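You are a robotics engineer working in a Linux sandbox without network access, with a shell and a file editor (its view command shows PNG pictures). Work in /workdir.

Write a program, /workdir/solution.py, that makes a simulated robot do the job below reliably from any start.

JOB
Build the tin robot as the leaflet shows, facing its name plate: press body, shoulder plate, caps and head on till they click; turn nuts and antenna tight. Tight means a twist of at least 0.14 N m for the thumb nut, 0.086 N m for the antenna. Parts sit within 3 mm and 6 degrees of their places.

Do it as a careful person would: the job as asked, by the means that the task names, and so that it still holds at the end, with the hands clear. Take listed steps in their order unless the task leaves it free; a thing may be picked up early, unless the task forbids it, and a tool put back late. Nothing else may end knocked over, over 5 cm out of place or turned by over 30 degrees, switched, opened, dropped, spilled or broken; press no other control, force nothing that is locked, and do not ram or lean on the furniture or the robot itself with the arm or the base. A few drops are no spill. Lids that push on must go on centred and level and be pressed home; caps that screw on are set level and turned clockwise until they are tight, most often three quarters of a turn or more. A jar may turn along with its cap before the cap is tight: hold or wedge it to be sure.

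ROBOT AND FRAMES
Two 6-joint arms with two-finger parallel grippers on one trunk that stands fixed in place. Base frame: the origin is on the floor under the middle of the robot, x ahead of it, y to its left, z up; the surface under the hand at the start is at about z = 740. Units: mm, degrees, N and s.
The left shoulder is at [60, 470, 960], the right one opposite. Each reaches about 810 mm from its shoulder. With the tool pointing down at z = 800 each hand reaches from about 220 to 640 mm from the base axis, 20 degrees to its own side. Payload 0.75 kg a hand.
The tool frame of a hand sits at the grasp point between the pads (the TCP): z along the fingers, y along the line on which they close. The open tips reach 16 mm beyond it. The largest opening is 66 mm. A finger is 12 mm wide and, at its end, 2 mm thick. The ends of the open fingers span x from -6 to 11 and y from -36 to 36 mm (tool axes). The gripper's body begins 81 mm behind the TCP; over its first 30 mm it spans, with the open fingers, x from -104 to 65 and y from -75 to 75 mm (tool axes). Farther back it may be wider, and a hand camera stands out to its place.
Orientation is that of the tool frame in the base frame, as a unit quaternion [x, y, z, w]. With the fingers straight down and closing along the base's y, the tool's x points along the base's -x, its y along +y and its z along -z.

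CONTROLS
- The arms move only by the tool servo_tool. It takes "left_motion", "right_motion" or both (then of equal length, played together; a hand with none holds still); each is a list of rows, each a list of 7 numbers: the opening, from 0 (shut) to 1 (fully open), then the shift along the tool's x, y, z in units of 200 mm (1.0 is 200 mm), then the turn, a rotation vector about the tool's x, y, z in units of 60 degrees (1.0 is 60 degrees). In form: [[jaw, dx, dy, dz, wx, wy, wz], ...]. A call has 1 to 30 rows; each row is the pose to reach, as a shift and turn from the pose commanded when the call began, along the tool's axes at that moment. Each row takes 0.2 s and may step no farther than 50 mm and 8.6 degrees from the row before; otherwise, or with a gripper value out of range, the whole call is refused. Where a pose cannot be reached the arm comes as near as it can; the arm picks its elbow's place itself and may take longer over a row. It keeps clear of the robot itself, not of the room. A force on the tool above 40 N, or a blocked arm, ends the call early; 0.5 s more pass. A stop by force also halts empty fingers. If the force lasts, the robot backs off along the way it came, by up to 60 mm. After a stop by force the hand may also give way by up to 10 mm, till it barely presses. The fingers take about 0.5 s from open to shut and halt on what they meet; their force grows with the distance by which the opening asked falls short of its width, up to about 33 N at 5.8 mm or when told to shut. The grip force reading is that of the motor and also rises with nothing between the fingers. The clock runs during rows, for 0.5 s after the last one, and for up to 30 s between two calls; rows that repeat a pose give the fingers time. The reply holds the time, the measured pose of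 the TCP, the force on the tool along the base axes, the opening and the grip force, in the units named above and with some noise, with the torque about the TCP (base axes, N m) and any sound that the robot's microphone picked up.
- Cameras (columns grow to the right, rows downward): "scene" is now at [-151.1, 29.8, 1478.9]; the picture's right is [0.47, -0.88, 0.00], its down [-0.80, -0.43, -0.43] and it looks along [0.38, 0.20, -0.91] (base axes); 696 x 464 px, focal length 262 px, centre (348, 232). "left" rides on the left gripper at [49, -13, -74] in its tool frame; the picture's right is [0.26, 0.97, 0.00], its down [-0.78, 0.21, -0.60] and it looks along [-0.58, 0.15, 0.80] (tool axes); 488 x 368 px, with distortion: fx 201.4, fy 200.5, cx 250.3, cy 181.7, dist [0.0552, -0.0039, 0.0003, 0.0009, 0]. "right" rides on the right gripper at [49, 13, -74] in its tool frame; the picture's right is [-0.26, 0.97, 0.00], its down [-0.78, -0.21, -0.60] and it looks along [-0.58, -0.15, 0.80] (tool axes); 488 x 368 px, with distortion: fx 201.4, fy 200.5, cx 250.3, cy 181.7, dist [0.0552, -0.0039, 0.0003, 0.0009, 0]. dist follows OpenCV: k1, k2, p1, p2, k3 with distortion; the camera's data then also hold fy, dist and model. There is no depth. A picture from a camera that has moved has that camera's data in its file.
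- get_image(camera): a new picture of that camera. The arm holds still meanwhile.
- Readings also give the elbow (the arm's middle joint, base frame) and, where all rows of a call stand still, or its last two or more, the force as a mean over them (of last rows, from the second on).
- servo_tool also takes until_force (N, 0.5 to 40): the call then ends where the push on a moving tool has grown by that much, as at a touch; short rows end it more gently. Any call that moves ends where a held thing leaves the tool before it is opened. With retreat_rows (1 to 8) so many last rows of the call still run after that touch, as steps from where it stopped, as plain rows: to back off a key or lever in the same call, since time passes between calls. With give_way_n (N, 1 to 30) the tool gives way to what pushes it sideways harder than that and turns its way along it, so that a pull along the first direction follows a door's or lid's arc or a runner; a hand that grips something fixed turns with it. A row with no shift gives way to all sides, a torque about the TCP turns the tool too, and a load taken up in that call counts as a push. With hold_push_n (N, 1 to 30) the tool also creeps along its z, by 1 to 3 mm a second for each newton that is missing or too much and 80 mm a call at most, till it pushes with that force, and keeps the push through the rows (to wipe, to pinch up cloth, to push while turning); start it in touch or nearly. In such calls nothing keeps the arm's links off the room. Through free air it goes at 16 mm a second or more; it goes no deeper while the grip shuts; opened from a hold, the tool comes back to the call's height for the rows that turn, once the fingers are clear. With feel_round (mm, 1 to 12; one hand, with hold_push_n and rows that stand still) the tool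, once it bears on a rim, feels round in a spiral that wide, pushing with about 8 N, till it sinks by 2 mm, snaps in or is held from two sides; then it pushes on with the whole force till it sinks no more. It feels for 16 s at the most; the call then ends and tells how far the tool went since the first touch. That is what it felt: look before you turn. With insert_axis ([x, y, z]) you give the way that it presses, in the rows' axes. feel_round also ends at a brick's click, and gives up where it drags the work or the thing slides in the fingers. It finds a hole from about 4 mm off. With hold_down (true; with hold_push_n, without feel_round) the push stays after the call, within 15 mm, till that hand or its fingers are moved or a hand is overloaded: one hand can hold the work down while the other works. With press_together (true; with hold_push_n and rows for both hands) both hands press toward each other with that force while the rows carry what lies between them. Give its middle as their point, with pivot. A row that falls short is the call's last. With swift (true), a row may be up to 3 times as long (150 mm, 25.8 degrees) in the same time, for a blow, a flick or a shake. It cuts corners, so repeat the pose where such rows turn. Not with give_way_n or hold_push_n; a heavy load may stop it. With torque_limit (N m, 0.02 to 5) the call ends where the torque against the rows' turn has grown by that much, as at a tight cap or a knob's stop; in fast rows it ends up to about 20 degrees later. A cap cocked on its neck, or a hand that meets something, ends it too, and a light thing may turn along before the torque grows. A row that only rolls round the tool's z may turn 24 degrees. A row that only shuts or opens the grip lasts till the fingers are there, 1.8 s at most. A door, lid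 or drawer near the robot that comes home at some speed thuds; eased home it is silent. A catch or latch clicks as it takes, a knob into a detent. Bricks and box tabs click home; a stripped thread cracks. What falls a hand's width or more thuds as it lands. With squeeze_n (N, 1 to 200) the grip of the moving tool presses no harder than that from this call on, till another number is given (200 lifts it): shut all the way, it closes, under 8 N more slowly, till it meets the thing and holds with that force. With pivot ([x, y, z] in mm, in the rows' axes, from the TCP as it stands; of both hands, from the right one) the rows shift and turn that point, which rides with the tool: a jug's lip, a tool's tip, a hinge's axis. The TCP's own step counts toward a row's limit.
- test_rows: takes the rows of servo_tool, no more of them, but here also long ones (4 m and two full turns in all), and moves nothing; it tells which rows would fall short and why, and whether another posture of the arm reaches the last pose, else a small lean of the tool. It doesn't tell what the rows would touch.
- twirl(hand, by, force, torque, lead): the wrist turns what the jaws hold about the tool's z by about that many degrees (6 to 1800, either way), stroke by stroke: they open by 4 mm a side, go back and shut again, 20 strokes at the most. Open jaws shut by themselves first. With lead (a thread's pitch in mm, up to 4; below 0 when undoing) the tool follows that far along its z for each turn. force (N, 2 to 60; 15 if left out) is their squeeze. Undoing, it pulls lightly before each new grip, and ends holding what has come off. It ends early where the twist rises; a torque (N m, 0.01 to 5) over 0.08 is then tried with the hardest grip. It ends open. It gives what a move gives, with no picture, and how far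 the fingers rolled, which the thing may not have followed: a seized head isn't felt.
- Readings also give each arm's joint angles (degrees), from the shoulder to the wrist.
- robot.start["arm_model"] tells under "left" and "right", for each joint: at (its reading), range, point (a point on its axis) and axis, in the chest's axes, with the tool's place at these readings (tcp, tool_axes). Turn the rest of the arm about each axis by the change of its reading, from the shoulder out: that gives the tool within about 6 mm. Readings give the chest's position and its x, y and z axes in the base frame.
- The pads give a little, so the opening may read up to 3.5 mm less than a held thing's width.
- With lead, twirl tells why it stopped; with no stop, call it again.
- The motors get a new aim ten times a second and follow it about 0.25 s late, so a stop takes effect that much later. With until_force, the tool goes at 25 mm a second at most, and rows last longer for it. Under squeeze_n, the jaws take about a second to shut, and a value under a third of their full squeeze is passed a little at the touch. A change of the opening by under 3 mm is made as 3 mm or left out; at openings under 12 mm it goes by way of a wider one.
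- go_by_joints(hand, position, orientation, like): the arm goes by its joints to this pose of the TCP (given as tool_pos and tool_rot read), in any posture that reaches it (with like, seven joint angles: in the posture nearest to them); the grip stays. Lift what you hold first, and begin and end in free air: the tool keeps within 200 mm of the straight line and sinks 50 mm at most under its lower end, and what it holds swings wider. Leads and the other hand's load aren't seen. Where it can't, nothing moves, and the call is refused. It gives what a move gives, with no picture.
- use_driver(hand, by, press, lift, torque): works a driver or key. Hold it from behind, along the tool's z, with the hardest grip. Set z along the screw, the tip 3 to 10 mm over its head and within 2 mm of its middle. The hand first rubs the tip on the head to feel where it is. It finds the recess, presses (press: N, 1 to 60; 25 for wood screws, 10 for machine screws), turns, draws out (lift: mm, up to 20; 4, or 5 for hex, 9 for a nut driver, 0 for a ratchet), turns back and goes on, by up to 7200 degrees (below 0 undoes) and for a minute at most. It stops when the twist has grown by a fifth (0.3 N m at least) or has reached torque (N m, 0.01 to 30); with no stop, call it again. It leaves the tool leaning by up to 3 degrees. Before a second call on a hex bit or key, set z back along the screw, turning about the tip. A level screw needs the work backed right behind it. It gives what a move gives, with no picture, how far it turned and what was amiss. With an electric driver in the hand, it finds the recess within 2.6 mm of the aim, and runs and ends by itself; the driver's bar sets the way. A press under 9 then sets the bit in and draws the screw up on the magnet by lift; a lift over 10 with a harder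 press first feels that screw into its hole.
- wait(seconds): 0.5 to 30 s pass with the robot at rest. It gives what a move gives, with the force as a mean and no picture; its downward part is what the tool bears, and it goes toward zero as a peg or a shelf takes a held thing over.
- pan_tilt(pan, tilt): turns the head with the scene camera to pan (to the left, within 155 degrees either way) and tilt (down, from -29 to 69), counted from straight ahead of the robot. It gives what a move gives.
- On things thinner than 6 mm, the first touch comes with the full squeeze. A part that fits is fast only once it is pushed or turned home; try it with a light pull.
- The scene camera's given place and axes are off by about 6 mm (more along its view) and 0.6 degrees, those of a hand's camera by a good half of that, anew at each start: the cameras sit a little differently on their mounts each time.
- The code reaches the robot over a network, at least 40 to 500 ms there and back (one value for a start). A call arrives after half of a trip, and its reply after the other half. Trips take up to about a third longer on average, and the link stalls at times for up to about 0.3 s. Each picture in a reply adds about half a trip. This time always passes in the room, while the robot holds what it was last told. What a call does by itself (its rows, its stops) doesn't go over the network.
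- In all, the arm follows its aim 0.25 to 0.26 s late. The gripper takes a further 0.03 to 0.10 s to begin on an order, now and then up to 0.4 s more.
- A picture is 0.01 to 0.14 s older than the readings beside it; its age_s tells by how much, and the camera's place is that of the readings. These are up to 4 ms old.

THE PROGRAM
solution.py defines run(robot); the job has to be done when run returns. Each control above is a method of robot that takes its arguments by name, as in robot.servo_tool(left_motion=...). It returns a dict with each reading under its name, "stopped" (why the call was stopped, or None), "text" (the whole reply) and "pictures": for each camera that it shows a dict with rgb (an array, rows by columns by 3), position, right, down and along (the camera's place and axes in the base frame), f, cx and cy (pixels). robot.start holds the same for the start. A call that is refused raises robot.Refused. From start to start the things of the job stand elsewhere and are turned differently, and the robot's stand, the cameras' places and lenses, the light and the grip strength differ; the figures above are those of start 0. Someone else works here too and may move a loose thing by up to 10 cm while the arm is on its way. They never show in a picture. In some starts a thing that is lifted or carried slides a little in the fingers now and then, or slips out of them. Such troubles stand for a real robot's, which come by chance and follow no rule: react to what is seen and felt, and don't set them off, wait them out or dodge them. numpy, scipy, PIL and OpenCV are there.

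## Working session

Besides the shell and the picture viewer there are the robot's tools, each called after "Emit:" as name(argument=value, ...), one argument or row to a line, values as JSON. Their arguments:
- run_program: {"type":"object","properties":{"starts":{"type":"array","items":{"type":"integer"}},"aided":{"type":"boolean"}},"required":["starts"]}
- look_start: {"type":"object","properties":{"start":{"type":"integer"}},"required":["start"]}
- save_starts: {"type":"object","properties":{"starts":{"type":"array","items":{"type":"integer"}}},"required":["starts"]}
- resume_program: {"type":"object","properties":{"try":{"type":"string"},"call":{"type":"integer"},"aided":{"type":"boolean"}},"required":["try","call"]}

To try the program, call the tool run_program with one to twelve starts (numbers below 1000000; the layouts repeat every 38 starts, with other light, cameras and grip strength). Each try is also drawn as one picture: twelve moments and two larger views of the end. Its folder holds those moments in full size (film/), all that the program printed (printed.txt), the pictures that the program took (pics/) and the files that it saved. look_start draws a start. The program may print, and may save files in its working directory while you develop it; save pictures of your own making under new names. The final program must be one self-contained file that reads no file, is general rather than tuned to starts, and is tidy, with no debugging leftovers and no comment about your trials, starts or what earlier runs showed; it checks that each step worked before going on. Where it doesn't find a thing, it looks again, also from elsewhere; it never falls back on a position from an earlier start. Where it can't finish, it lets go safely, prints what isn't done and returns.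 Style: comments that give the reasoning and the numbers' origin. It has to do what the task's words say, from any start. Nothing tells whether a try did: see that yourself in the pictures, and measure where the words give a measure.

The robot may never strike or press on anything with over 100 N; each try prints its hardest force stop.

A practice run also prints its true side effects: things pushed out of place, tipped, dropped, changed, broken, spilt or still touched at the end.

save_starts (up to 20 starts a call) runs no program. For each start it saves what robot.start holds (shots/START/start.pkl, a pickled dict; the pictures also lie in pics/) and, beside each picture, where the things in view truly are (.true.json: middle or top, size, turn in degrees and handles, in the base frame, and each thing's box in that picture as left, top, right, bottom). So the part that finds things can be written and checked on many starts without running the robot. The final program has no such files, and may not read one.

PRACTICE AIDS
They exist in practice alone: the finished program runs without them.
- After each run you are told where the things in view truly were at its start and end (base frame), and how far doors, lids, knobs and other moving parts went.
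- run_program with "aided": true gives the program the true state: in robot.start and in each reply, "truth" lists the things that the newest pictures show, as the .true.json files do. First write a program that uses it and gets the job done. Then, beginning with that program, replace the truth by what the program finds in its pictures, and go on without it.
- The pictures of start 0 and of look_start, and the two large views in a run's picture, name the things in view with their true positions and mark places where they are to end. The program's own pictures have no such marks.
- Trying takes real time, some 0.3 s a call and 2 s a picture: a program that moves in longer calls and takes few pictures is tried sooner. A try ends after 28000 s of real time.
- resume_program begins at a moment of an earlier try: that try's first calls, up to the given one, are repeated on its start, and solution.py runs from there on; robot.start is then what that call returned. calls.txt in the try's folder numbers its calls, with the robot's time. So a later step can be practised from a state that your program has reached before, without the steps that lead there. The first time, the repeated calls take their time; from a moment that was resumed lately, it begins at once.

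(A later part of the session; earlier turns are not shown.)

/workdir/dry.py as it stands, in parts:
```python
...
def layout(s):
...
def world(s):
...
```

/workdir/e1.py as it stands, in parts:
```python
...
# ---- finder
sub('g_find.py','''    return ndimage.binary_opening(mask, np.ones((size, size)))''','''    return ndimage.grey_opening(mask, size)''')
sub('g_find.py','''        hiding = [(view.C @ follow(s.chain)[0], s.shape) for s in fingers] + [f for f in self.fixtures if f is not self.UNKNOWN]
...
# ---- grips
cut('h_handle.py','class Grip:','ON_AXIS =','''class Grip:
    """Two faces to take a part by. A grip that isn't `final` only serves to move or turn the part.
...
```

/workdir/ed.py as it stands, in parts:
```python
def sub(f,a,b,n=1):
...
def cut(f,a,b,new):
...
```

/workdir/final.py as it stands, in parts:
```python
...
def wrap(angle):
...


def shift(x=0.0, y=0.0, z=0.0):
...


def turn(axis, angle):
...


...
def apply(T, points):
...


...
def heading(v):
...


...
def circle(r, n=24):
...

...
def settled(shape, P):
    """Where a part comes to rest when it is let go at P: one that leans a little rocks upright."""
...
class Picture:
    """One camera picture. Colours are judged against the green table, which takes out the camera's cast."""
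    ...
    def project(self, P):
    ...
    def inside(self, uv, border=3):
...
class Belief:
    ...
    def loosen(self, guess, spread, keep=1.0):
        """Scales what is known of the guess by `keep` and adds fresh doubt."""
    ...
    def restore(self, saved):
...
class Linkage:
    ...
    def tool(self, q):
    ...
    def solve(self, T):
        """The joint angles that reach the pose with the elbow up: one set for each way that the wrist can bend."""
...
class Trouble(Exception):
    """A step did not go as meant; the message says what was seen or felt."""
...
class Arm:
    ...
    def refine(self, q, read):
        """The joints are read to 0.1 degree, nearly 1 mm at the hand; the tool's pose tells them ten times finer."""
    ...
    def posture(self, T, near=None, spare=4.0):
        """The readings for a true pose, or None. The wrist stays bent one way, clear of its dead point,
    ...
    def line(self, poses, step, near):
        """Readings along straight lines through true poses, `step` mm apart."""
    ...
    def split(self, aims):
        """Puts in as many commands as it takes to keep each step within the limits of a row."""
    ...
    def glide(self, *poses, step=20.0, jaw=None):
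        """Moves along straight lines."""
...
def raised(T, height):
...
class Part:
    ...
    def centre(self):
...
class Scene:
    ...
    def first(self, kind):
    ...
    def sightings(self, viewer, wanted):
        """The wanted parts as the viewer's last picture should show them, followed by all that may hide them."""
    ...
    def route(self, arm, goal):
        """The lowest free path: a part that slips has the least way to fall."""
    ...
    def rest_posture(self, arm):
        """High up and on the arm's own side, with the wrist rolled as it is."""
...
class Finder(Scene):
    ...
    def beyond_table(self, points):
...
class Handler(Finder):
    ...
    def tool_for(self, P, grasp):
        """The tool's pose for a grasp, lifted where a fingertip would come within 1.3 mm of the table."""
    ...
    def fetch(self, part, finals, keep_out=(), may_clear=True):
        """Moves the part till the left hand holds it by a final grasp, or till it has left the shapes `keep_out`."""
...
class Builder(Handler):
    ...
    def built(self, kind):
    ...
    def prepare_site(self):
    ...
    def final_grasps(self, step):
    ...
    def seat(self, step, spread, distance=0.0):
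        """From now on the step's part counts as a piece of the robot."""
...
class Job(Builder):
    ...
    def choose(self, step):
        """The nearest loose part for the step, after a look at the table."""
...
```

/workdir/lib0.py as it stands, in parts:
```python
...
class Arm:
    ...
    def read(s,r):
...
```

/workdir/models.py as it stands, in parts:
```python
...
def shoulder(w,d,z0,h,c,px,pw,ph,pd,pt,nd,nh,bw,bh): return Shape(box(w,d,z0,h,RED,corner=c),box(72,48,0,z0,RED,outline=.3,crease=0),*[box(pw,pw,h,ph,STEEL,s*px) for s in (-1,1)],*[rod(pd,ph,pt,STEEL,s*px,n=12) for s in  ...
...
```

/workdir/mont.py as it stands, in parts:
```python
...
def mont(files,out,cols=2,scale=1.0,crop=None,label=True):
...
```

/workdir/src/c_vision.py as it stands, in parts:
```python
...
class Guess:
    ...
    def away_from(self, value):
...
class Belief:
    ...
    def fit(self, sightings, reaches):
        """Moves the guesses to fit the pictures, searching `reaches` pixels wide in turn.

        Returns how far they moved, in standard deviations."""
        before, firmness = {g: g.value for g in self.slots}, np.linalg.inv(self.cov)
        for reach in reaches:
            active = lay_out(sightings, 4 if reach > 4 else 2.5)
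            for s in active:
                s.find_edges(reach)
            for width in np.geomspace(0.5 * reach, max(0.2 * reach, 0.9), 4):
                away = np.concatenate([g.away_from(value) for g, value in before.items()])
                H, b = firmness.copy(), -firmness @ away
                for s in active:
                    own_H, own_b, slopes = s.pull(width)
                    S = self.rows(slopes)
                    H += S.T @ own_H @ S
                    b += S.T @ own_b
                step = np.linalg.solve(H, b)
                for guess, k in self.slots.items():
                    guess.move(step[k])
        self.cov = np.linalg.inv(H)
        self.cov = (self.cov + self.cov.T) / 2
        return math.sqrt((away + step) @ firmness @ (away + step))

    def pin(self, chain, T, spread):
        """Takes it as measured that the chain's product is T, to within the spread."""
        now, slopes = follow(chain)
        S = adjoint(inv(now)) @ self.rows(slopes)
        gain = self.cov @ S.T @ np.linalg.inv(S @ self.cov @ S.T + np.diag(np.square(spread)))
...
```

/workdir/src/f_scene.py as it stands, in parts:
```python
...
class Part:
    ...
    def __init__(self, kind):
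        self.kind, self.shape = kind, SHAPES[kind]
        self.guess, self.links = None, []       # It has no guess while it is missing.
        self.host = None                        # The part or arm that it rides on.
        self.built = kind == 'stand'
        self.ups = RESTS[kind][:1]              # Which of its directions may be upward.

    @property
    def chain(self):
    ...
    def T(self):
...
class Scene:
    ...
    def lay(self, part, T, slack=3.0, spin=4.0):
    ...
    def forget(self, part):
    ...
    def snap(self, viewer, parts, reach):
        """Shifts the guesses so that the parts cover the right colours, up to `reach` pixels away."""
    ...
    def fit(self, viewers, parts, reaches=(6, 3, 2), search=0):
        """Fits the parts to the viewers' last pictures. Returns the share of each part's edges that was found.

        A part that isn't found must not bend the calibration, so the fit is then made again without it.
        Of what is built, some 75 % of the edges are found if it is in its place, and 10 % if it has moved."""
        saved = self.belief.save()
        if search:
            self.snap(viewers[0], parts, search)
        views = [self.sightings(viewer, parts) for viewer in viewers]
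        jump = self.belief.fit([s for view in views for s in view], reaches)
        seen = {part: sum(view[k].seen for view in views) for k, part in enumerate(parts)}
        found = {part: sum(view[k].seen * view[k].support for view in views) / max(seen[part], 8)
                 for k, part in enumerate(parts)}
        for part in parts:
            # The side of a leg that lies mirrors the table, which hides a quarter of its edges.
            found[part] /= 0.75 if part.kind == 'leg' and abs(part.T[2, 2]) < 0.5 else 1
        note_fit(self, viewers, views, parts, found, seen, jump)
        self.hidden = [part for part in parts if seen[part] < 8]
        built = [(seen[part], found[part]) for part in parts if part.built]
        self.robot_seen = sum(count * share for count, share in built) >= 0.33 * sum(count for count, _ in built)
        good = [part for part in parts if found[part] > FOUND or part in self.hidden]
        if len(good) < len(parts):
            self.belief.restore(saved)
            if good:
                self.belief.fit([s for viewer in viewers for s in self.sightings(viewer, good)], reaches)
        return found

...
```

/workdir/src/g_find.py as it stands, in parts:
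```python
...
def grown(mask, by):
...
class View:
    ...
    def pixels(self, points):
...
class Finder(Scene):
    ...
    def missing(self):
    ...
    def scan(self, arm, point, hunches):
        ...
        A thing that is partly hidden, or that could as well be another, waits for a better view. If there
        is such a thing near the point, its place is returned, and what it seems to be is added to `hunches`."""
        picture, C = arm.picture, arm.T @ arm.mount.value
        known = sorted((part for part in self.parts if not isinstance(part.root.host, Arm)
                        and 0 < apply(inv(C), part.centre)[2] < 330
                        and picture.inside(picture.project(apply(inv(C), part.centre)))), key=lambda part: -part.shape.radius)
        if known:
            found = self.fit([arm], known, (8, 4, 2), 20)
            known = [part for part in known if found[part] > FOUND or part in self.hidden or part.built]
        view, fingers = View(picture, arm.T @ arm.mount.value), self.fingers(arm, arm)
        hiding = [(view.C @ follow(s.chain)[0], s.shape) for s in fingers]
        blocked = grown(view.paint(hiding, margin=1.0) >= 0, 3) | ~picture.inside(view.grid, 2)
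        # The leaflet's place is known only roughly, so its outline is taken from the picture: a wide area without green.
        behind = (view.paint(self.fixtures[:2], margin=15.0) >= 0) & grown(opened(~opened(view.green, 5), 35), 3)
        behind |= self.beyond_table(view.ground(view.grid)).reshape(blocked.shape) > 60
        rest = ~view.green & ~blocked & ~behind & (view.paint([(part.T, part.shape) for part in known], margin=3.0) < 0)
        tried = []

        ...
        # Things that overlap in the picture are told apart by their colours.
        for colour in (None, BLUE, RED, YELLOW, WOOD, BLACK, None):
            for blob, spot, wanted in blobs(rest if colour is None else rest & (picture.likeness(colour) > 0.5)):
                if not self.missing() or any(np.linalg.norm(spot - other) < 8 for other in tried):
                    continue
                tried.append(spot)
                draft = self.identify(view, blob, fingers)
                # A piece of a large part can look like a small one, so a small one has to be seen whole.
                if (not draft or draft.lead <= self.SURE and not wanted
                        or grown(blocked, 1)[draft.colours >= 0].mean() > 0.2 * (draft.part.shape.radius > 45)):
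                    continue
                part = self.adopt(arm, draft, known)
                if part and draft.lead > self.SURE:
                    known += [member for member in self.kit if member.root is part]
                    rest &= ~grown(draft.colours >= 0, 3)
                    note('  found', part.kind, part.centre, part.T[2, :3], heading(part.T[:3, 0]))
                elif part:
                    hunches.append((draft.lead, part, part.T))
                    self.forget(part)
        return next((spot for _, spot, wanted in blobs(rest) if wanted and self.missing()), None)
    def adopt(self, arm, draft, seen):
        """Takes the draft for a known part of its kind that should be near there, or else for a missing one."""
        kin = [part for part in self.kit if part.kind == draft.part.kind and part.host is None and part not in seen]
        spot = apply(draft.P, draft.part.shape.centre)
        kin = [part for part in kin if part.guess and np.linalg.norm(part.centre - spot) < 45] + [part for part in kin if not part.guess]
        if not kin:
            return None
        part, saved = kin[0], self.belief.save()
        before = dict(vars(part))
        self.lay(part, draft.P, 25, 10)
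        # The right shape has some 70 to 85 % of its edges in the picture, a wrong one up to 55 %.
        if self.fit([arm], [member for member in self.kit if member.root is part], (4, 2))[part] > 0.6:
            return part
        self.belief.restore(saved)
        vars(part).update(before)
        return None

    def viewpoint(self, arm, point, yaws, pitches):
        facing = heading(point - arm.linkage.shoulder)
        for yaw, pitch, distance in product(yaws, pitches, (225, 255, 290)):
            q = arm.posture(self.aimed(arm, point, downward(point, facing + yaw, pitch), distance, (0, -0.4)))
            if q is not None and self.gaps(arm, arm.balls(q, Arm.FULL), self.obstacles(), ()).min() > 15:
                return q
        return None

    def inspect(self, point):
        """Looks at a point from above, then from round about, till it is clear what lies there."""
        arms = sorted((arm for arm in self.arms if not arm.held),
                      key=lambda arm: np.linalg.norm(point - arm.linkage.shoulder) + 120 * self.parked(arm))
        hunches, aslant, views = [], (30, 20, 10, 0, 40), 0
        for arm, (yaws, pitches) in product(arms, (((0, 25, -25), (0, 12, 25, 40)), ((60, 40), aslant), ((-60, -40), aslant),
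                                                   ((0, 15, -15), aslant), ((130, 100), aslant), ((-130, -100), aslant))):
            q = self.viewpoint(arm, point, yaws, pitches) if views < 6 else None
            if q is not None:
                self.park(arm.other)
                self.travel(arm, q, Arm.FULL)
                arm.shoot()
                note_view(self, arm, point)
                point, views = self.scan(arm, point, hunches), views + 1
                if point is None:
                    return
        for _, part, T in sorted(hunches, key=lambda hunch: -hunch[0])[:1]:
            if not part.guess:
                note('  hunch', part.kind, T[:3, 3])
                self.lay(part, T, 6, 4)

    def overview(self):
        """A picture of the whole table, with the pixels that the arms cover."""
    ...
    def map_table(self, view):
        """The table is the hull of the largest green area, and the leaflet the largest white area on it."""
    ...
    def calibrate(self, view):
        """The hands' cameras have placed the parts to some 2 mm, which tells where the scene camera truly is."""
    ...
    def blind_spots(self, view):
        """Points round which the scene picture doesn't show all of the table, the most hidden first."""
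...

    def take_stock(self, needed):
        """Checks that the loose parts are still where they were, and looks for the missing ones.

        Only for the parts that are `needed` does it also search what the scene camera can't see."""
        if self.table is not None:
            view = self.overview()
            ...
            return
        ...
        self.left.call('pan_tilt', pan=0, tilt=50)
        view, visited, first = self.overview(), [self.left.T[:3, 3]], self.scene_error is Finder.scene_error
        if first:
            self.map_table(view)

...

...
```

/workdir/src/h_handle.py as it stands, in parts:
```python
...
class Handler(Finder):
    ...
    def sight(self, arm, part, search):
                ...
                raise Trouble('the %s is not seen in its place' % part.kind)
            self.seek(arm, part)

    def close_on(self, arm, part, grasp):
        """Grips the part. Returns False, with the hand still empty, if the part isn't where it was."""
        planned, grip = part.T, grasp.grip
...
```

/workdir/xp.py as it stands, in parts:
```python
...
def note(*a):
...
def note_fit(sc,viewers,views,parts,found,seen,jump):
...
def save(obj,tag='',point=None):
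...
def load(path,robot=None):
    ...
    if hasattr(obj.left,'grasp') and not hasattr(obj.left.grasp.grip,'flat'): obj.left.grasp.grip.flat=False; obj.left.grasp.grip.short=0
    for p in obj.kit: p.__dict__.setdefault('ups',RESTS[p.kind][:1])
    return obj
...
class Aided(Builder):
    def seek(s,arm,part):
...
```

View /workdir/v/a.png

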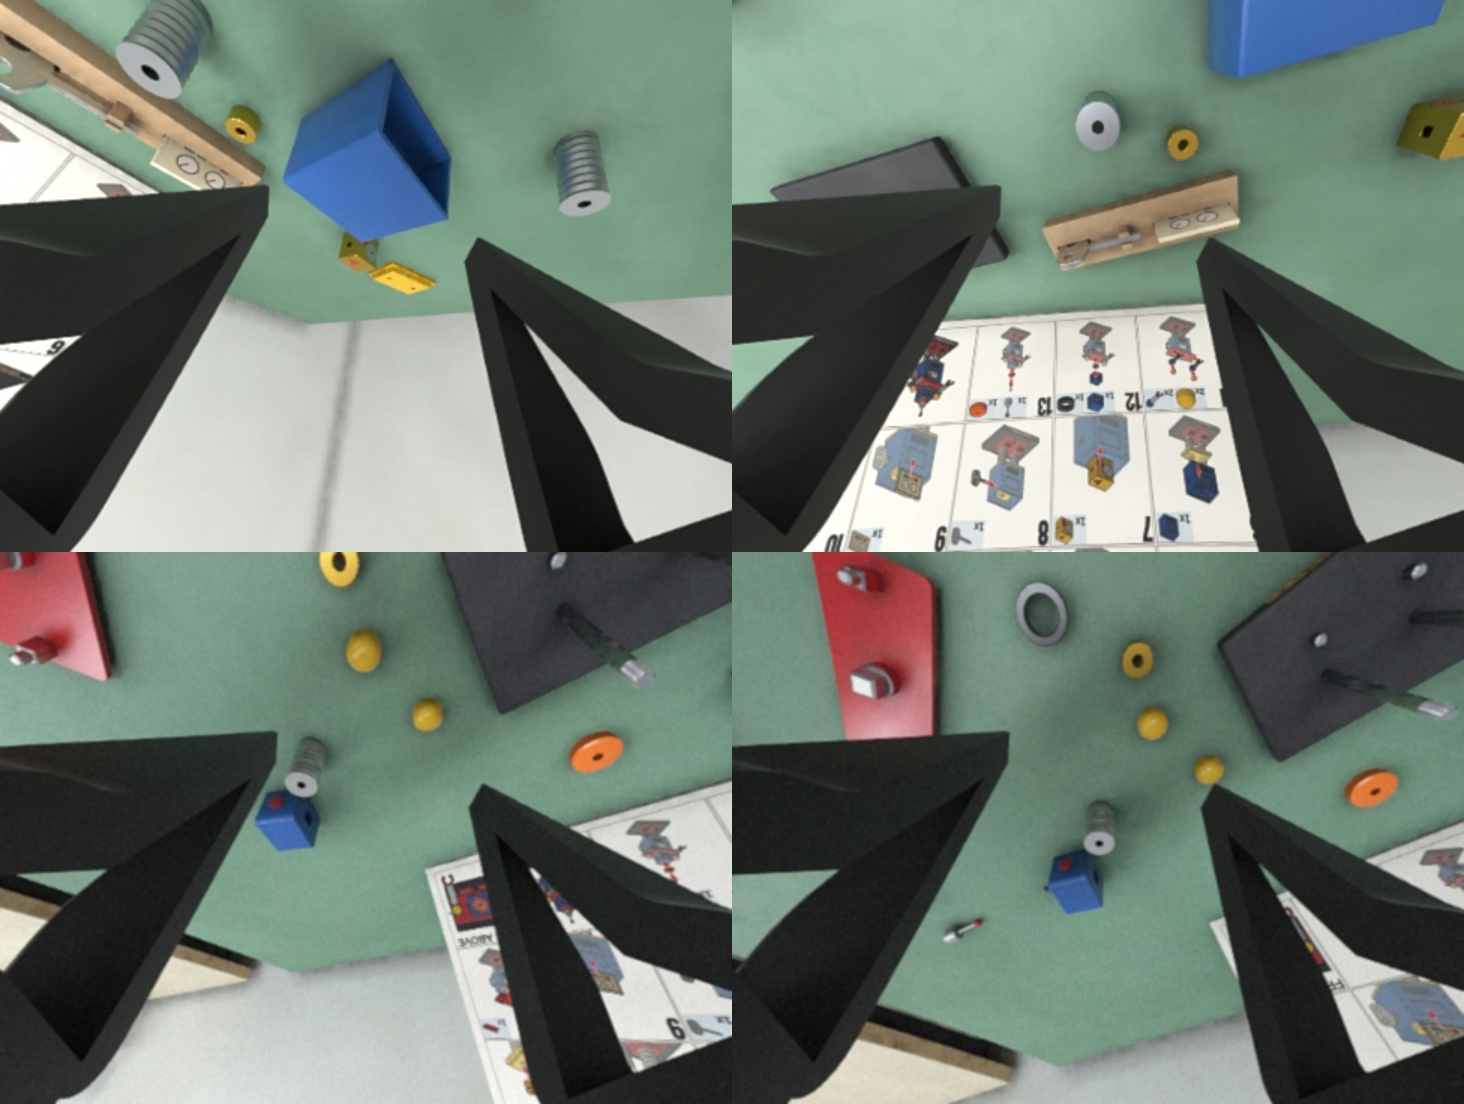

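```bash
cd /workdir && cp -r src src_bak6 && cat runs/061_start4186/pics/009_left.json | head -c 600; echo; cat > rp.py <<'E'
from dry import *
import glob
from PIL import Image
def survey(s): return glob.glob('/workdir/runs/06[123]_start%d'%(4180+s))[0]
def frames(run):
    return sorted((f for f in glob.glob(run+'/pics/*.png') if 'scene' not in f and '/000_' not in f),key=lambda f:int(f.split('/')[-1].split('_')[0]))
def at(sc,f):
    d=json.load(open(f[:-4]+'.json')); d['rgb']=np.array(Image.open(f).convert('RGB'))
    arm=sc.left if 'left' in f.split('/')[-1] else sc.right
    arm.picture=Picture(d,arm.picture.table_tint); T=arm.picture.read@inv(arm.told_mount)
    q=[q for q in arm.linkage.solve(T) if q[4]>0][0]; arm.refine(q,T); arm.opening=66.; arm.other.tool.q=sc.rest_posture(arm.other)
    return arm
E
cat > t9.py <<'E'
from rp import *
R={'stand':[],'rack':[]}
for s in map(int,sys.argv[1:]):
    sc=load('../lay/%d.pkl'%s); L=dict(layout(s))
    for k in R:
        p=sc.first(k); m=p if k=='stand' else sc.first('key')
        if abs(wrap(heading(m.T[:3,0])-heading(L[m.kind][:3,0])))>90: sc.lay(p,p.T@turn(Z,180))
    saved=sc.belief.save()
    for f in frames(survey(s)):
        for k in R:
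            sc.belief.restore(saved); arm=at(sc,f); p=sc.first(k); C=arm.T@arm.mount.value; c=apply(inv(C),p.centre)
            if not(0<c[2]<330 and arm.picture.inside(arm.picture.project(c))): continue
            fam=[m for m in sc.kit if m.root is p]
            sc.belief.loosen(p.guess,[4,4,0,0,0,2]); sc.fit([arm],fam,(8,4,2),20); mid=sc.belief.save(); o=[]; links=p.links
            for flip in (0,180):
                sc.belief.restore(mid); p.links=links+[turn(Z,flip)]
                S=sc.sightings(arm,fam); sc.belief.fit(S,(4,2)); o.append((sum(x.seen*x.support for x in S[:len(fam)]),sum(x.seen for x in S[:len(fam)]),[round(x.support,2) for x in S[:len(fam)]]))
            p.links=links
            ins=arm.picture.inside(arm.picture.project(apply(inv(C)@p.T,p.shape.vertices))).mean()
            print(k,s,f.split('/')[-1][:5],'in %.2f'%ins,'view %d'%wrap(heading(p.centre-C[:3,3])-heading(p.T[:3,0])),'%.0f/%.0f %.0f/%.0f'%(o[0][:2]+o[1][:2]),'diff %.1f'%((2*o[0][0]-o[0][1])-(2*o[1][0]-o[1][1])),'%.2f'%(o[0][0]/max(o[0][1],1)-o[1][0]/max(o[1][1],1)),*np.array(o[0][2]),'|',*np.array(o[1][2]),flush=True)
E
(python t9.py 6 7 8 9 10 11 12 14 16 17 > o1.txt &  python t9.py 18 19 20 22 23 24 25 26 36 37 > o2.txt; wait); cat o1.txt o2.txt | awk '$1=="stand" && $5>0.9' | sort -k11 -n | awk 'NR<=25 || NR%10==0'; cat o1.txt o2.txt | awk '$1=="rack" && $5>0.9' | sort -k11 -n | awk 'NR<=12 || NR%10==0'
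```

```text
{"position": [289.9, 378.8, 967.2], "right": [0.0515, 0.9987, 0.0018], "down": [0.8022, -0.0425, 0.5956], "along": [0.5949, -0.0292, -0.8033], "f": 201.4, "cx": 250.3, "cy": 181.7, "fy": 200.5, "dist": [0.0552, -0.0039, 0.0003, 0.0009, 0], "model": "radial", "age_s": 0.043}
stand 36 022_l in 1.00 view -55 43/96 40/84 diff -5.9 -0.03 0.45 | 0.48
stand 14 044_l in 1.00 view -100 42/49 44/51 diff -1.8 -0.00 0.85 | 0.85
stand 26 016_l in 1.00 view 126 13/16 14/17 diff -1.5 -0.04 0.77 | 0.81
stand 8 022_l in 1.00 view 109 13/15 14/17 diff -1.1 0.01 0.83 | 0.83
stand 17 022_l in 1.00 view 131 17/20 17/21 diff -0.8 -0.01 0.82 | 0.82
stand 22 022_l in 1.00 view -32 20/24 20/25 diff -0.6 -0.00 0.82 | 0.82
stand 10 019_l in 1.00 view 23 27/32 28/33 diff -0.5 -0.00 0.85 | 0.85
stand 8 012_l in 1.00 view 118 31/39 30/38 diff -0.5 -0.02 0.77 | 0.79
stand 16 017_l in 1.00 view -20 31/37 31/36 diff -0.3 -0.02 0.84 | 0.86
stand 20 038_l in 1.00 view 172 45/54 45/54 diff -0.3 -0.00 0.83 | 0.83
stand 9 067_r in 1.00 view 89 25/30 26/30 diff -0.3 -0.00 0.85 | 0.85
stand 7 034_r in 1.00 view 109 45/54 45/54 diff -0.2 -0.00 0.83 | 0.83
stand 14 055_r in 1.00 view -27 51/63 51/63 diff -0.1 0.00 0.81 | 0.81
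stand 10 014_l in 1.00 view 25 0/0 0/0 diff 0.0 0.00 0.0 | 0.0
stand 20 063_r in 1.00 view -116 36/44 36/44 diff 0.0 -0.00 0.81 | 0.82
stand 6 024_l in 1.00 view -40 0/0 0/0 diff 0.0 0.00 0.0 | 0.0
stand 16 012_l in 1.00 view -61 18/22 18/22 diff 0.1 0.00 0.85 | 0.85
stand 19 015_l in 1.00 view 38 18/22 18/22 diff 0.1 0.00 0.85 | 0.85
stand 20 052_l in 1.00 view -145 28/33 28/33 diff 0.1 0.00 0.84 | 0.84
stand 24 026_l in 1.00 view 10 43/51 43/50 diff 0.1 0.00 0.85 | 0.85
stand 14 034_l in 1.00 view -156 29/35 29/34 diff 0.5 -0.00 0.84 | 0.84
stand 7 031_r in 1.00 view 167 53/63 53/62 diff 0.5 -0.00 0.85 | 0.85
stand 17 135_l in 1.00 view 127 47/56 46/56 diff 0.9 0.01 0.83 | 0.83
stand 17 019_l in 1.00 view 136 30/41 28/38 diff 1.2 -0.00 0.73 | 0.73
stand 17 052_r in 1.00 view -91 27/32 26/30 diff 1.4 0.01 0.85 | 0.84
stand 17 097_l in 1.00 view -171 49/59 46/55 diff 3.4 0.01 0.84 | 0.83
stand 9 036_r in 0.98 view 106 68/87 65/94 diff 13.3 0.09 0.79 | 0.7
stand 26 029_l in 1.00 view 173 89/120 83/129 diff 22.4 0.11 0.75 | 0.64
stand 9 062_r in 1.00 view 75 130/194 113/191 diff 30.5 0.08 0.67 | 0.59
stand 19 020_l in 1.00 view 58 106/163 84/161 diff 41.7 0.13 0.65 | 0.52
stand 36 035_l in 1.00 view -67 132/182 112/187 diff 45.5 0.13 0.73 | 0.6
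stand 17 044_r in 1.00 view -127 71/113 54/130 diff 50.5 0.21 0.63 | 0.42
stand 26 065_r in 1.00 view -129 101/160 72/163 diff 60.7 0.19 0.63 | 0.44
stand 14 060_r in 1.00 view -46 111/171 77/170 diff 66.9 0.20 0.65 | 0.45
stand 26 038_l in 1.00 view -160 136/208 98/207 diff 75.5 0.18 0.65 | 0.47
stand 37 020_l in 1.00 view 145 115/169 73/167 diff 82.4 0.24 0.68 | 0.44
stand 14 049_l in 1.00 view -122 190/259 139/258 diff 101.8 0.20 0.74 | 0.54
rack 8 024_l in 1.00 view 98 26/35 27/34 diff -2.0 -0.03 0.62 0.0 0.83 | 0.0 0.71 0.84
rack 22 014_l in 1.00 view 51 10/12 10/13 diff -0.7 -0.02 0.0 0.0 0.77 | 0.0 0.0 0.79
rack 14 011_l in 1.00 view 29 15/18 16/19 diff -0.5 0.00 0.0 0.0 0.84 | 0.0 0.0 0.83
rack 23 009_l in 1.00 view 63 7/8 7/10 diff 0.0 0.04 0.0 0.0 0.82 | 0.58 0.0 0.82
rack 8 061_l in 1.00 view 64 0/0 0/0 diff 0.0 0.00 0.0 0.0 0.0 | 0.0 0.0 0.0
rack 17 009_l in 1.00 view 42 61/75 62/76 diff 0.1 0.00 0.57 0.0 0.84 | 0.0 0.56 0.84
rack 24 115_l in 1.00 view 18 15/19 15/18 diff 0.6 0.00 0.0 0.0 0.8 | 0.0 0.0 0.79
rack 9 075_l in 1.00 view 92 9/12 8/11 diff 0.9 0.02 0.0 0.75 0.86 | 0.73 0.0 0.86
rack 36 009_l in 1.00 view 47 28/35 27/33 diff 2.0 0.02 0.0 0.79 0.83 | 0.72 0.0 0.84
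rack 7 061_l in 1.00 view 59 17/20 15/19 diff 2.5 0.04 0.0 0.0 0.83 | 0.0 0.0 0.8
rack 8 012_l in 1.00 view 109 49/65 46/61 diff 2.5 0.00 0.3 0.72 0.83 | 0.54 0.53 0.84
rack 9 021_l in 1.00 view 41 74/90 74/91 diff 2.5 0.02 0.0 0.76 0.83 | 0.61 0.0 0.83
rack 36 040_l in 1.00 view 38 96/117 91/113 diff 6.0 0.02 0.0 0.82 0.82 | 0.71 0.0 0.82
rack 10 017_l in 1.00 view 108 55/68 53/77 diff 14.0 0.13 0.0 0.78 0.84 | 0.49 0.0 0.84
rack 6 026_l in 1.00 view 101 106/138 79/108 diff 24.4 0.04 0.63 0.79 0.84 | 0.69 0.46 0.84
rack 37 076_l in 1.00 view 95 96/127 72/113 diff 34.7 0.12 0.65 0.77 0.83 | 0.43 0.43 0.8
rack 20 032_l in 1.00 view 97 130/183 104/174 diff 42.5 0.11 0.64 0.7 0.74 | 0.33 0.44 0.72
rack 6 021_l in 1.00 view 99 131/170 97/151 diff 50.1 0.13 0.7 0.59 0.84 | 0.49 0.35 0.82
rack 10 022_l in 1.00 view 65 161/201 124/197 diff 70.5 0.17 0.76 0.84 0.81 | 0.44 0.5 0.78
```

```bash
cd /workdir && python - <<'E'
from ed import *
# Belief: jump over the whole fit, snap included
sub('c_vision.py','''        """Moves the guesses to fit the pictures, searching `reaches` pixels wide in turn.

        Returns how far they moved, in standard deviations."""''','''        """Moves the guesses to fit the pictures, searching `reaches` pixels wide in turn."""''')
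sub('c_vision.py','''        self.cov = (self.cov + self.cov.T) / 2
        return math.sqrt((away + step) @ firmness @ (away + step))
''','''        self.cov = (self.cov + self.cov.T) / 2

    def jump(self, saved):
        """How far the guesses have moved since they were saved, in standard deviations."""
        away = np.concatenate([guess.away_from(value) for guess, value in saved[0].items()])
        return math.sqrt(away @ np.linalg.solve(saved[2], away))
''')
sub('f_scene.py','''        saved = self.belief.save()
        if search:
            self.snap(viewers[0], parts, search)
        views = [self.sightings(viewer, parts) for viewer in viewers]
        jump = self.belief.fit([s for view in views for s in view], reaches)
''','''        for again in (False, True):
            saved = self.belief.save()
            if search:
                self.snap(viewers[0], parts, search)
            views = [self.sightings(viewer, parts) for viewer in viewers]
            self.belief.fit([s for view in views for s in view], reaches)
            if again or not search or self.belief.jump(saved) < 6:
                break
            # So wide a jump rather means that things on the table are not where they were thought to be.
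            note('  jump', self.belief.jump(saved), [part.kind for part in parts])
            self.belief.restore(saved)
            for root in {part.root for part in parts if part.root.host is None}:
                self.belief.loosen(root.guess, [10, 10, 0, 0, 0, 5])
''')
sub('f_scene.py','note_fit(self, viewers, views, parts, found, seen, jump)','note_fit(self, viewers, views, parts, found, seen, self.belief.jump(saved))')
sub('f_scene.py','''        self.ups = RESTS[kind][:1]              # Which of its directions may be upward.
''','''        self.ups = RESTS[kind][:1]              # Which of its directions may be upward.
        self.doubted = False                    # Whether its place rests on one picture alone.
''')
sub('g_find.py','''            known = [part for part in known if found[part] > FOUND or part in self.hidden or part.built]
''','''            for part in known:
                if part.host is None and not part.built and part not in self.hidden:
                    if part.doubted and found[part] < FOUND:
                        note('  phantom', part.kind, part.centre)
                        self.forget(part)
                    part.doubted = found[part] < FOUND + 0.15 * part.doubted
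            known = [part for part in known if part.root.guess and (found[part] > FOUND or part in self.hidden or part.built)]
''')
sub('g_find.py','''                if (not draft or draft.lead <= self.SURE and not wanted
                        or grown(blocked, 1)[draft.colours >= 0].mean() > 0.2 * (draft.part.shape.radius > 45)):
''','''                if (not draft or draft.lead <= self.SURE and not wanted
                        or not picture.inside(view.pixels(apply(draft.fitted, draft.part.shape.vertices))).all()
                        or grown(blocked, 1)[draft.colours >= 0].mean() > 0.2 * (draft.part.shape.radius > 45)):
''')
sub('g_find.py','''        self.lay(part, draft.P, 25, 10)
        # The right shape has some 70 to 85 % of its edges in the picture, a wrong one up to 55 %.
        if self.fit([arm], [member for member in self.kit if member.root is part], (4, 2))[part] > 0.6:
            return part
        self.belief.restore(saved)
        vars(part).update(before)
        return None
''','''        self.lay(part, draft.P, 25, 10)
        family = [member for member in self.kit if member.root is part]
        if part.kind in ('stand', 'rack'):
            draft.lead = self.way_round(arm, part, family)
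        # The right shape has some 70 to 85 % of its edges in the picture, a wrong one up to 55 %.
        if self.fit([arm], family, (4, 2))[part] > 0.6:
            part.doubted = not part.built
            return part
        self.belief.restore(saved)
        vars(part).update(before)
        return None

    def way_round(self, arm, part, family):
        """The stand's plate and the rack's block are alike end for end, and steel takes on the colours round it.

        So the edges decide which way they face. Returns by how much; a wrong way wins by 6 points at the most."""
        start, ways, scores = self.belief.save(), [part.links, part.links + [turn(Z, 180)]], []
        for part.links in ways:
            sightings = self.sightings(arm, family)
            self.belief.fit(sightings, (4, 2))
            scores.append(sum((2 * s.support - 1) * s.seen for s in sightings))
            self.belief.restore(start)
        part.links = ways[np.argmax(scores)]
        note('  way round', part.kind, *scores)
        return np.ptp(scores)
''')
sub('g_find.py','''    def inspect(self, point):
        """Looks at a point from above, then from round about, till it is clear what lies there."""''','''    def inspect(self, point, aside=False):
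        """Looks at a point from above, then from round about, till it is clear what lies there."""''')
sub('g_find.py','''        for arm, (yaws, pitches) in product(arms, (((0, 25, -25), (0, 12, 25, 40)), ((60, 40), aslant), ((-60, -40), aslant),
                                                   ((0, 15, -15), aslant), ((130, 100), aslant), ((-130, -100), aslant))):
''','''        angles = [((0, 25, -25), (0, 12, 25, 40)), ((60, 40), aslant), ((-60, -40), aslant),
                  ((0, 15, -15), aslant), ((130, 100), aslant), ((-130, -100), aslant)]
        for arm, (yaws, pitches) in product(arms, angles[aside:]):
''')
cut('g_find.py','''        view, visited, first = self.overview()''','''        if first:
            self.calibrate(view)''','''        view, first = self.overview(), self.scene_error is Finder.scene_error
        if first:
            self.map_table(view)
        self.fixtures.append(self.UNKNOWN)
        try:
            self.search(view, needed)
            if any(part in needed for part in self.missing()):
                self.search(view, needed)
        finally:
            self.fixtures.pop()
''')
sub('g_find.py','''    def take_stock(self, needed):
        """Checks that the loose parts are still where they were, and looks for the missing ones.

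        Only for the parts that are `needed` does it also search what the scene camera can't see."""
''','''    def search(self, view, needed):
        """Follows up the scene picture till nothing is missing. A glint can make one part look like another,
        so each is seen twice. Only for `needed` parts does the search go on where the scene camera can't see."""
        visited, checked = [self.left.T[:3, 3]], []

        def fresh(points, done):
            return [p for p in points if cdist([p], done or [Z]).min() > 20
                    and min(np.linalg.norm((p - arm.linkage.shoulder)[:2]) for arm in self.arms) < 800]

        while True:
            leads = fresh(self.leads(view), visited) if self.missing() else []
            doubted = fresh([part.centre for part in self.parts if part.doubted and part.host is None], checked)
            points = sorted(leads or doubted, key=lambda p: np.linalg.norm(p - visited[-1]))
            if not points and any(part in needed for part in self.missing()):
                points = fresh(self.blind_spots(view), visited)
            if not points:
                return
            note('lead', points[0], len(leads), len(doubted), [part.kind for part in self.missing()][:4])
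            aside = bool(doubted and not leads)
            (checked if aside else visited).append(points[0])
            self.inspect(points[0], aside)

    def take_stock(self, needed):
        """Checks that the loose parts are still where they were, and looks for the missing ones."""
''')
sub('h_handle.py','''            self.seek(arm, part)

''','''            self.seek(arm, part)
        part.doubted = False

''')
E
sed -i "s/for p in obj.kit: p.__dict__.setdefault('ups',RESTS\[p.kind\]\[:1\])/for p in obj.kit: p.__dict__.setdefault('ups',RESTS[p.kind][:1]); p.__dict__.setdefault('doubted',False)/" xp.py; cat ed.py; sed -n '/def take_stock/,/def seek/p' src/g_find.py
```

```text
def sub(f,a,b,n=1):
    p=f if '/' in f else '/workdir/src/'+f
    s=open(p).read(); assert a in s,(f,a); open(p,'w').write(s.replace(a,b,n))
def cut(f,a,b,new):
    "replace from the start of a up to the start of b (or the end of file)"
    p=f if '/' in f else '/workdir/src/'+f
    s=open(p).read(); i=s.index(a); j=s.index(b,i+1) if b else len(s); open(p,'w').write(s[:i]+new+s[j:])
    def take_stock(self, needed):
        """Checks that the loose parts are still where they were, and looks for the missing ones."""
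        if self.table is not None:
            view = self.overview()
            for part in self.parts:
                if part.host is None and self.gone(view, part):
                    note('gone', part.kind, part.centre)
                    self.forget(part)
        if not any(part in needed or part not in self.sought for part in self.missing()):
            return
        for arm in self.arms:
            self.park(arm)
        self.left.call('pan_tilt', pan=0, tilt=50)
        view, first = self.overview(), self.scene_error is Finder.scene_error
        if first:
            self.map_table(view)
        self.fixtures.append(self.UNKNOWN)
        try:
            self.search(view, needed)
            if any(part in needed for part in self.missing()):
                self.search(view, needed)
        finally:
            self.fixtures.pop()
        if first:
            self.calibrate(view)
        self.sought = self.missing()
        for part in self.sought:
            self.lose(part)

    def seek(self, arm, part):
```

```bash
cd /workdir && cat > dr.py <<'E'
from rp import *
class Dry(Job):
    def take_stock(s,needed): pass
    def survey_stand(s): pass
    def park(s,arm): arm.tool.q=s.rest_posture(arm)
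    def travel(s,arm,goal,jaw=None):
        if goal is None: raise Trouble('out of reach')
        if s.route(arm,goal) is None: s.log.append('NOROUTE')
        arm.tool.q=goal
    def sight(s,*a): pass
    def close_on(s,arm,part,g):
        s.park(arm.other); s.travel(arm,arm.posture(s.tool_for(part.T,g)@shift(0,0,-s.BACK),None,.5))
        arm.tool.q=arm.posture(s.tool_for(part.T,g)); arm.glide=lambda *p,**k: setattr(arm.tool,'q',arm.line([arm.T,*p],20,arm.q)[-1]); arm.grip=lambda *a,**k:None
        return True
    def pick(s,arm,part,g):
        s.close_on(arm,part,g); s.cur=part; arm.grasp=g; arm.glide(raised(arm.T,60)); return True
    def set_down(s,arm,P,blind=False):
        s.log.append(s.cur.kind[:3]+arm.side[0]+('s%d'%arm.grasp.slew if arm.grasp.slew else '')); s.lay(s.cur,settled(s.cur.shape,P))
    def drag_stand(s,site): s.log.append('DRAG'); Job.drag_stand(s,site); s.lay(s.built('stand'),s.built('stand').T)
def scene(s,truth):
    if os.path.exists('lay/%d.pkl'%s):
        sc=load('../lay/%d.pkl'%s); L=layout(s); d=dict(L)
        for k,m in (('stand','stand'),('rack','key')):
            p=sc.first(k)
            if abs(wrap(heading(sc.first(m).T[:3,0])-heading(d[m][:3,0])))>90: sc.lay(p,p.T@turn(Z,180))
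        if truth:
            w=world(s)
            for p in sc.kit:
                if p.host is None and not any(q.kind==p.kind and np.linalg.norm(q.centre-p.centre)<25 for q in w.parts):
                    for q in w.missing():
                        if q.kind==p.kind: w.lay(q,p.T); break
            w.table=sc.table; w.fixtures=sc.fixtures; sc=w
    else: sc=world(s)
    sc.__class__=Dry; sc.log=[]
    for a in sc.arms: sc.park(a); a.opening=66
    return sc
def rehearse(sc):
    t0=time.time(); fails=[]
    try: sc.prepare_site()
    except Trouble as e: fails.append('SETUP '+str(e))
    sc.log.append('|')
    for step in sc.steps:
        kin=[p for p in sc.parts if p.kind==step.kind and not p.built]
        if kin:
            step.part=sc.choose(step)
            try: sc.fetch(step.part,sc.final_grasps(step))
            except Trouble as e: fails.append('%s at %s'%(e,step.part.centre[:2].round())); 
        else: step.part=next(p for p in sc.kit if p.kind==step.kind and not p.built); sc.log.append('?'+step.kind)
        sc.seat(step,[.1]*6); step.done=True; sc.park(sc.left)
    return ' '.join(sc.log),fails,round(time.time()-t0)
if __name__=='__main__':
    for s in map(int,sys.argv[2:]):
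        try: print(s,*rehearse(scene(s,int(sys.argv[1]))),flush=True)
        except Exception as e: import traceback; print(s,traceback.format_exc()[-400:],flush=True)
E
export OMP_NUM_THREADS=1; (timeout 570 python dr.py 0 6 7 8 9 10 11 12 14 16 17 18 19 20 > o1.txt & timeout 570 python dr.py 0 22 23 24 25 26 27 28 29 31 32 33 35 36 37 > o2.txt; wait); cat o1.txt o2.txt
```

```text
6 fool hipl DRAG | legr shor armr armr capr rinr hear hear cror antrs-30 antr ['SETUP no hand can get at the body', 'no hand can get at the body at [692. 318.]'] 11
7 legl nutl motl DRAG DRAG | fool nutl bodl shol armr armr capr capr cror antr antr ['SETUP no hand can get at the head', 'a straight move is out of reach of the left arm at [639. 298.]', 'no hand can get at the head at [644. -29.]'] 10
8 legl capr DRAG antl | legl nutl nutl bodl motl armr armr capr hear heal cror antl [] 18
9 legl legl bodl DRAG | foor nutr shor armr armr capr capr rinr hear cror antr [] 7
10 fool hipl nutl bodl rinl DRAG DRAG | legr shor armr armr capr capr hear cror antr [] 14
11 fool legl DRAG heals30 | nutl nutl bodl armr armr capr capr rinr heal cror antl antr [] 15
12 hipl shol DRAG | fool legl nutl bodl armrs-45 armr capr capr rinr hear antr antl [] 14
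14 fool legl nutl shol DRAG DRAG DRAG | fool legr bodl motl armr armr capr capr rinr cror antr ['SETUP no hand can get at the head', 'no hand can get at the head at [ 716. -248.]'] 20
16 fool legl hipl nutl shol capr crol DRAG DRAG | bodl motls-30 armr capr capr rinr hear antr antl [] 19
17 legl nutl motl DRAG | nutr shor armr armr capr capr hear antl antr ['SETUP no hand can get at the body', 'no hand can get at the body at [593. 363.]'] 17
18 fool legl nutl motl DRAG DRAG | bodr shor armr armr capr capr rinr hears30 heal cror antrs-45 antr [] 15
19 fool fool DRAG heal antl | bodl bodl armr armrs30 capr capr rinr cror antl [] 18
20 fool legl nutl DRAG | bodl shor armr armr capr capr rinr hear heal antrs-15 antl [] 19
22 hipl DRAG | legr nutr nutr bodl shor armr armr capr capr rinr hear cror antr antr [] 14
23 fool DRAG | legl bodl shor armr armr capr capr hear hear cror antr [] 10
24 nutl motl crol DRAG | fool legr nutl bodl shor armr armr capr capr rinr hear antls45 antl [] 27
25 legl hipl nutl bodl rinl antl DRAG | legr nutr shor armr armr capr capr hear heal cror antl [] 18
26 fool legl shol antr DRAG DRAG | legl nutl bodl bodl armr armr capr capr rinr hear cror antr [] 15
27 bodl DRAG | legl legr shor armr armr capr capr hear cror antl antl [] 12
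28 fool bodl DRAG | legl nutl nutl shor armr armr capr capr rinr heals15 heal cror antr antr [] 15
29 rinl DRAG | fool legl bodl shol armr capr capr hear cror antr [] 20
31 legl nutl bodr rinl DRAG | fool nutr bodr shor armr armr capr capr hear cror antrs-15 antl [] 26
32 | fool nutr bodl bodl shor capr capr hear heal cror antr [] 16
33 rinl DRAG | legl bodl shor armr armr capl capr hear antr antl [] 21
35 hipl DRAG | nutl bodl bodl shor armr armr capl hear crol antr antl ['a straight move is out of reach of the left arm at [290. -90.]'] 23
36 hipl DRAG | fools-15 nutl shor armr armr capr capr hear heal cror ['SETUP no hand can get at the body', 'no hand can get at the body at [519. 591.]', 'no hand can get at the antenna at [590. 122.]'] 19
37 DRAG | bodl armr armr capr rinr heal hear cror antr antl [] 34
```

```bash
cd /workdir && sed -i 's/raised(arm.T,60)); return True/raised(arm.T,30)); return True/' dr.py && cat >> rp.py <<'E'
def top(sc,label='',hands=(),k=.62):
    im=np.full((int(900*k),int(1400*k),3),235,np.uint8); px=lambda P:np.int32(np.c_[(800-P[:,1])*k,(900-P[:,0])*k])
    g=np.stack(np.meshgrid(np.arange(0,900,10),np.arange(-600,800,10)),-1).reshape(-1,2)
    for p in px(g[sc.beyond_table(g)<0]): cv2.circle(im,tuple(map(int,p)),4,(200,225,200),-1)
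    col={RED:(0,0,220),BLUE:(220,80,0),YELLOW:(0,190,220),BRASS:(0,150,180),ORANGE:(0,120,255),BLACK:(40,40,40),STEEL:(150,150,150),CREAM:(190,230,240),WOOD:(90,140,190),FINGER:(0,0,0)}
    for T,sh in sc.fixtures[1:]+[(p.T,p.shape) for p in sc.parts]:
        for so in sh.solids: cv2.fillConvexPoly(im,cv2.convexHull(px(apply(T,so.vertices))),col[so.colour])
    for p in sc.parts:
        if p.kind in('body','head','stand'): cv2.arrowedLine(im,*map(tuple,px(apply(p.T,[p.shape.centre,p.shape.centre+(60*Z if p.kind!='stand' else -70*Y)])).tolist()),(255,0,255),1)
    for a in sc.arms: cv2.circle(im,tuple(px(a.linkage.shoulder[None])[0].tolist()),10,(0,0,0),2)
    for b in hands:
        for p,r in zip(px(b),b[:,3]): cv2.circle(im,tuple(map(int,p)),int(r*k),(0,0,0),1)
    cv2.putText(im,str(label),(5,20),0,.7,(0,0,0),2); return im
E
python - <<'E'
from dr import *
ims=[]
for s in (6,7,14,17,36):
    sc=scene(s,0); 
    try: sc.prepare_site()
    except Trouble as e: pass
    ims.append(top(sc,s)); print(s,sc.left.linkage.hand,[(p.kind,p.centre[:2].round(),int(heading(p.T[:3,0]))) for p in sc.parts if p.kind in('body','head')])
mont(ims,'v/a.png',2)
E
```

```text
6 199.74891739381218 [('body', array([692., 318.]), 159), ('head', array([ 499., -212.]), 85)]
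7 199.74638920391027 [('body', array([509., 413.]), 3), ('head', array([644., -29.]), 17)]
14 199.7412826633493 [('body', array([502., 481.]), 157), ('head', array([ 716., -248.]), 24)]
17 199.74336034021258 [('body', array([593., 363.]), -96), ('head', array([ 540., -296.]), -164)]
36 199.73968058450478 [('body', array([519., 591.]), 88), ('head', array([531.,  44.]), 152)]
```

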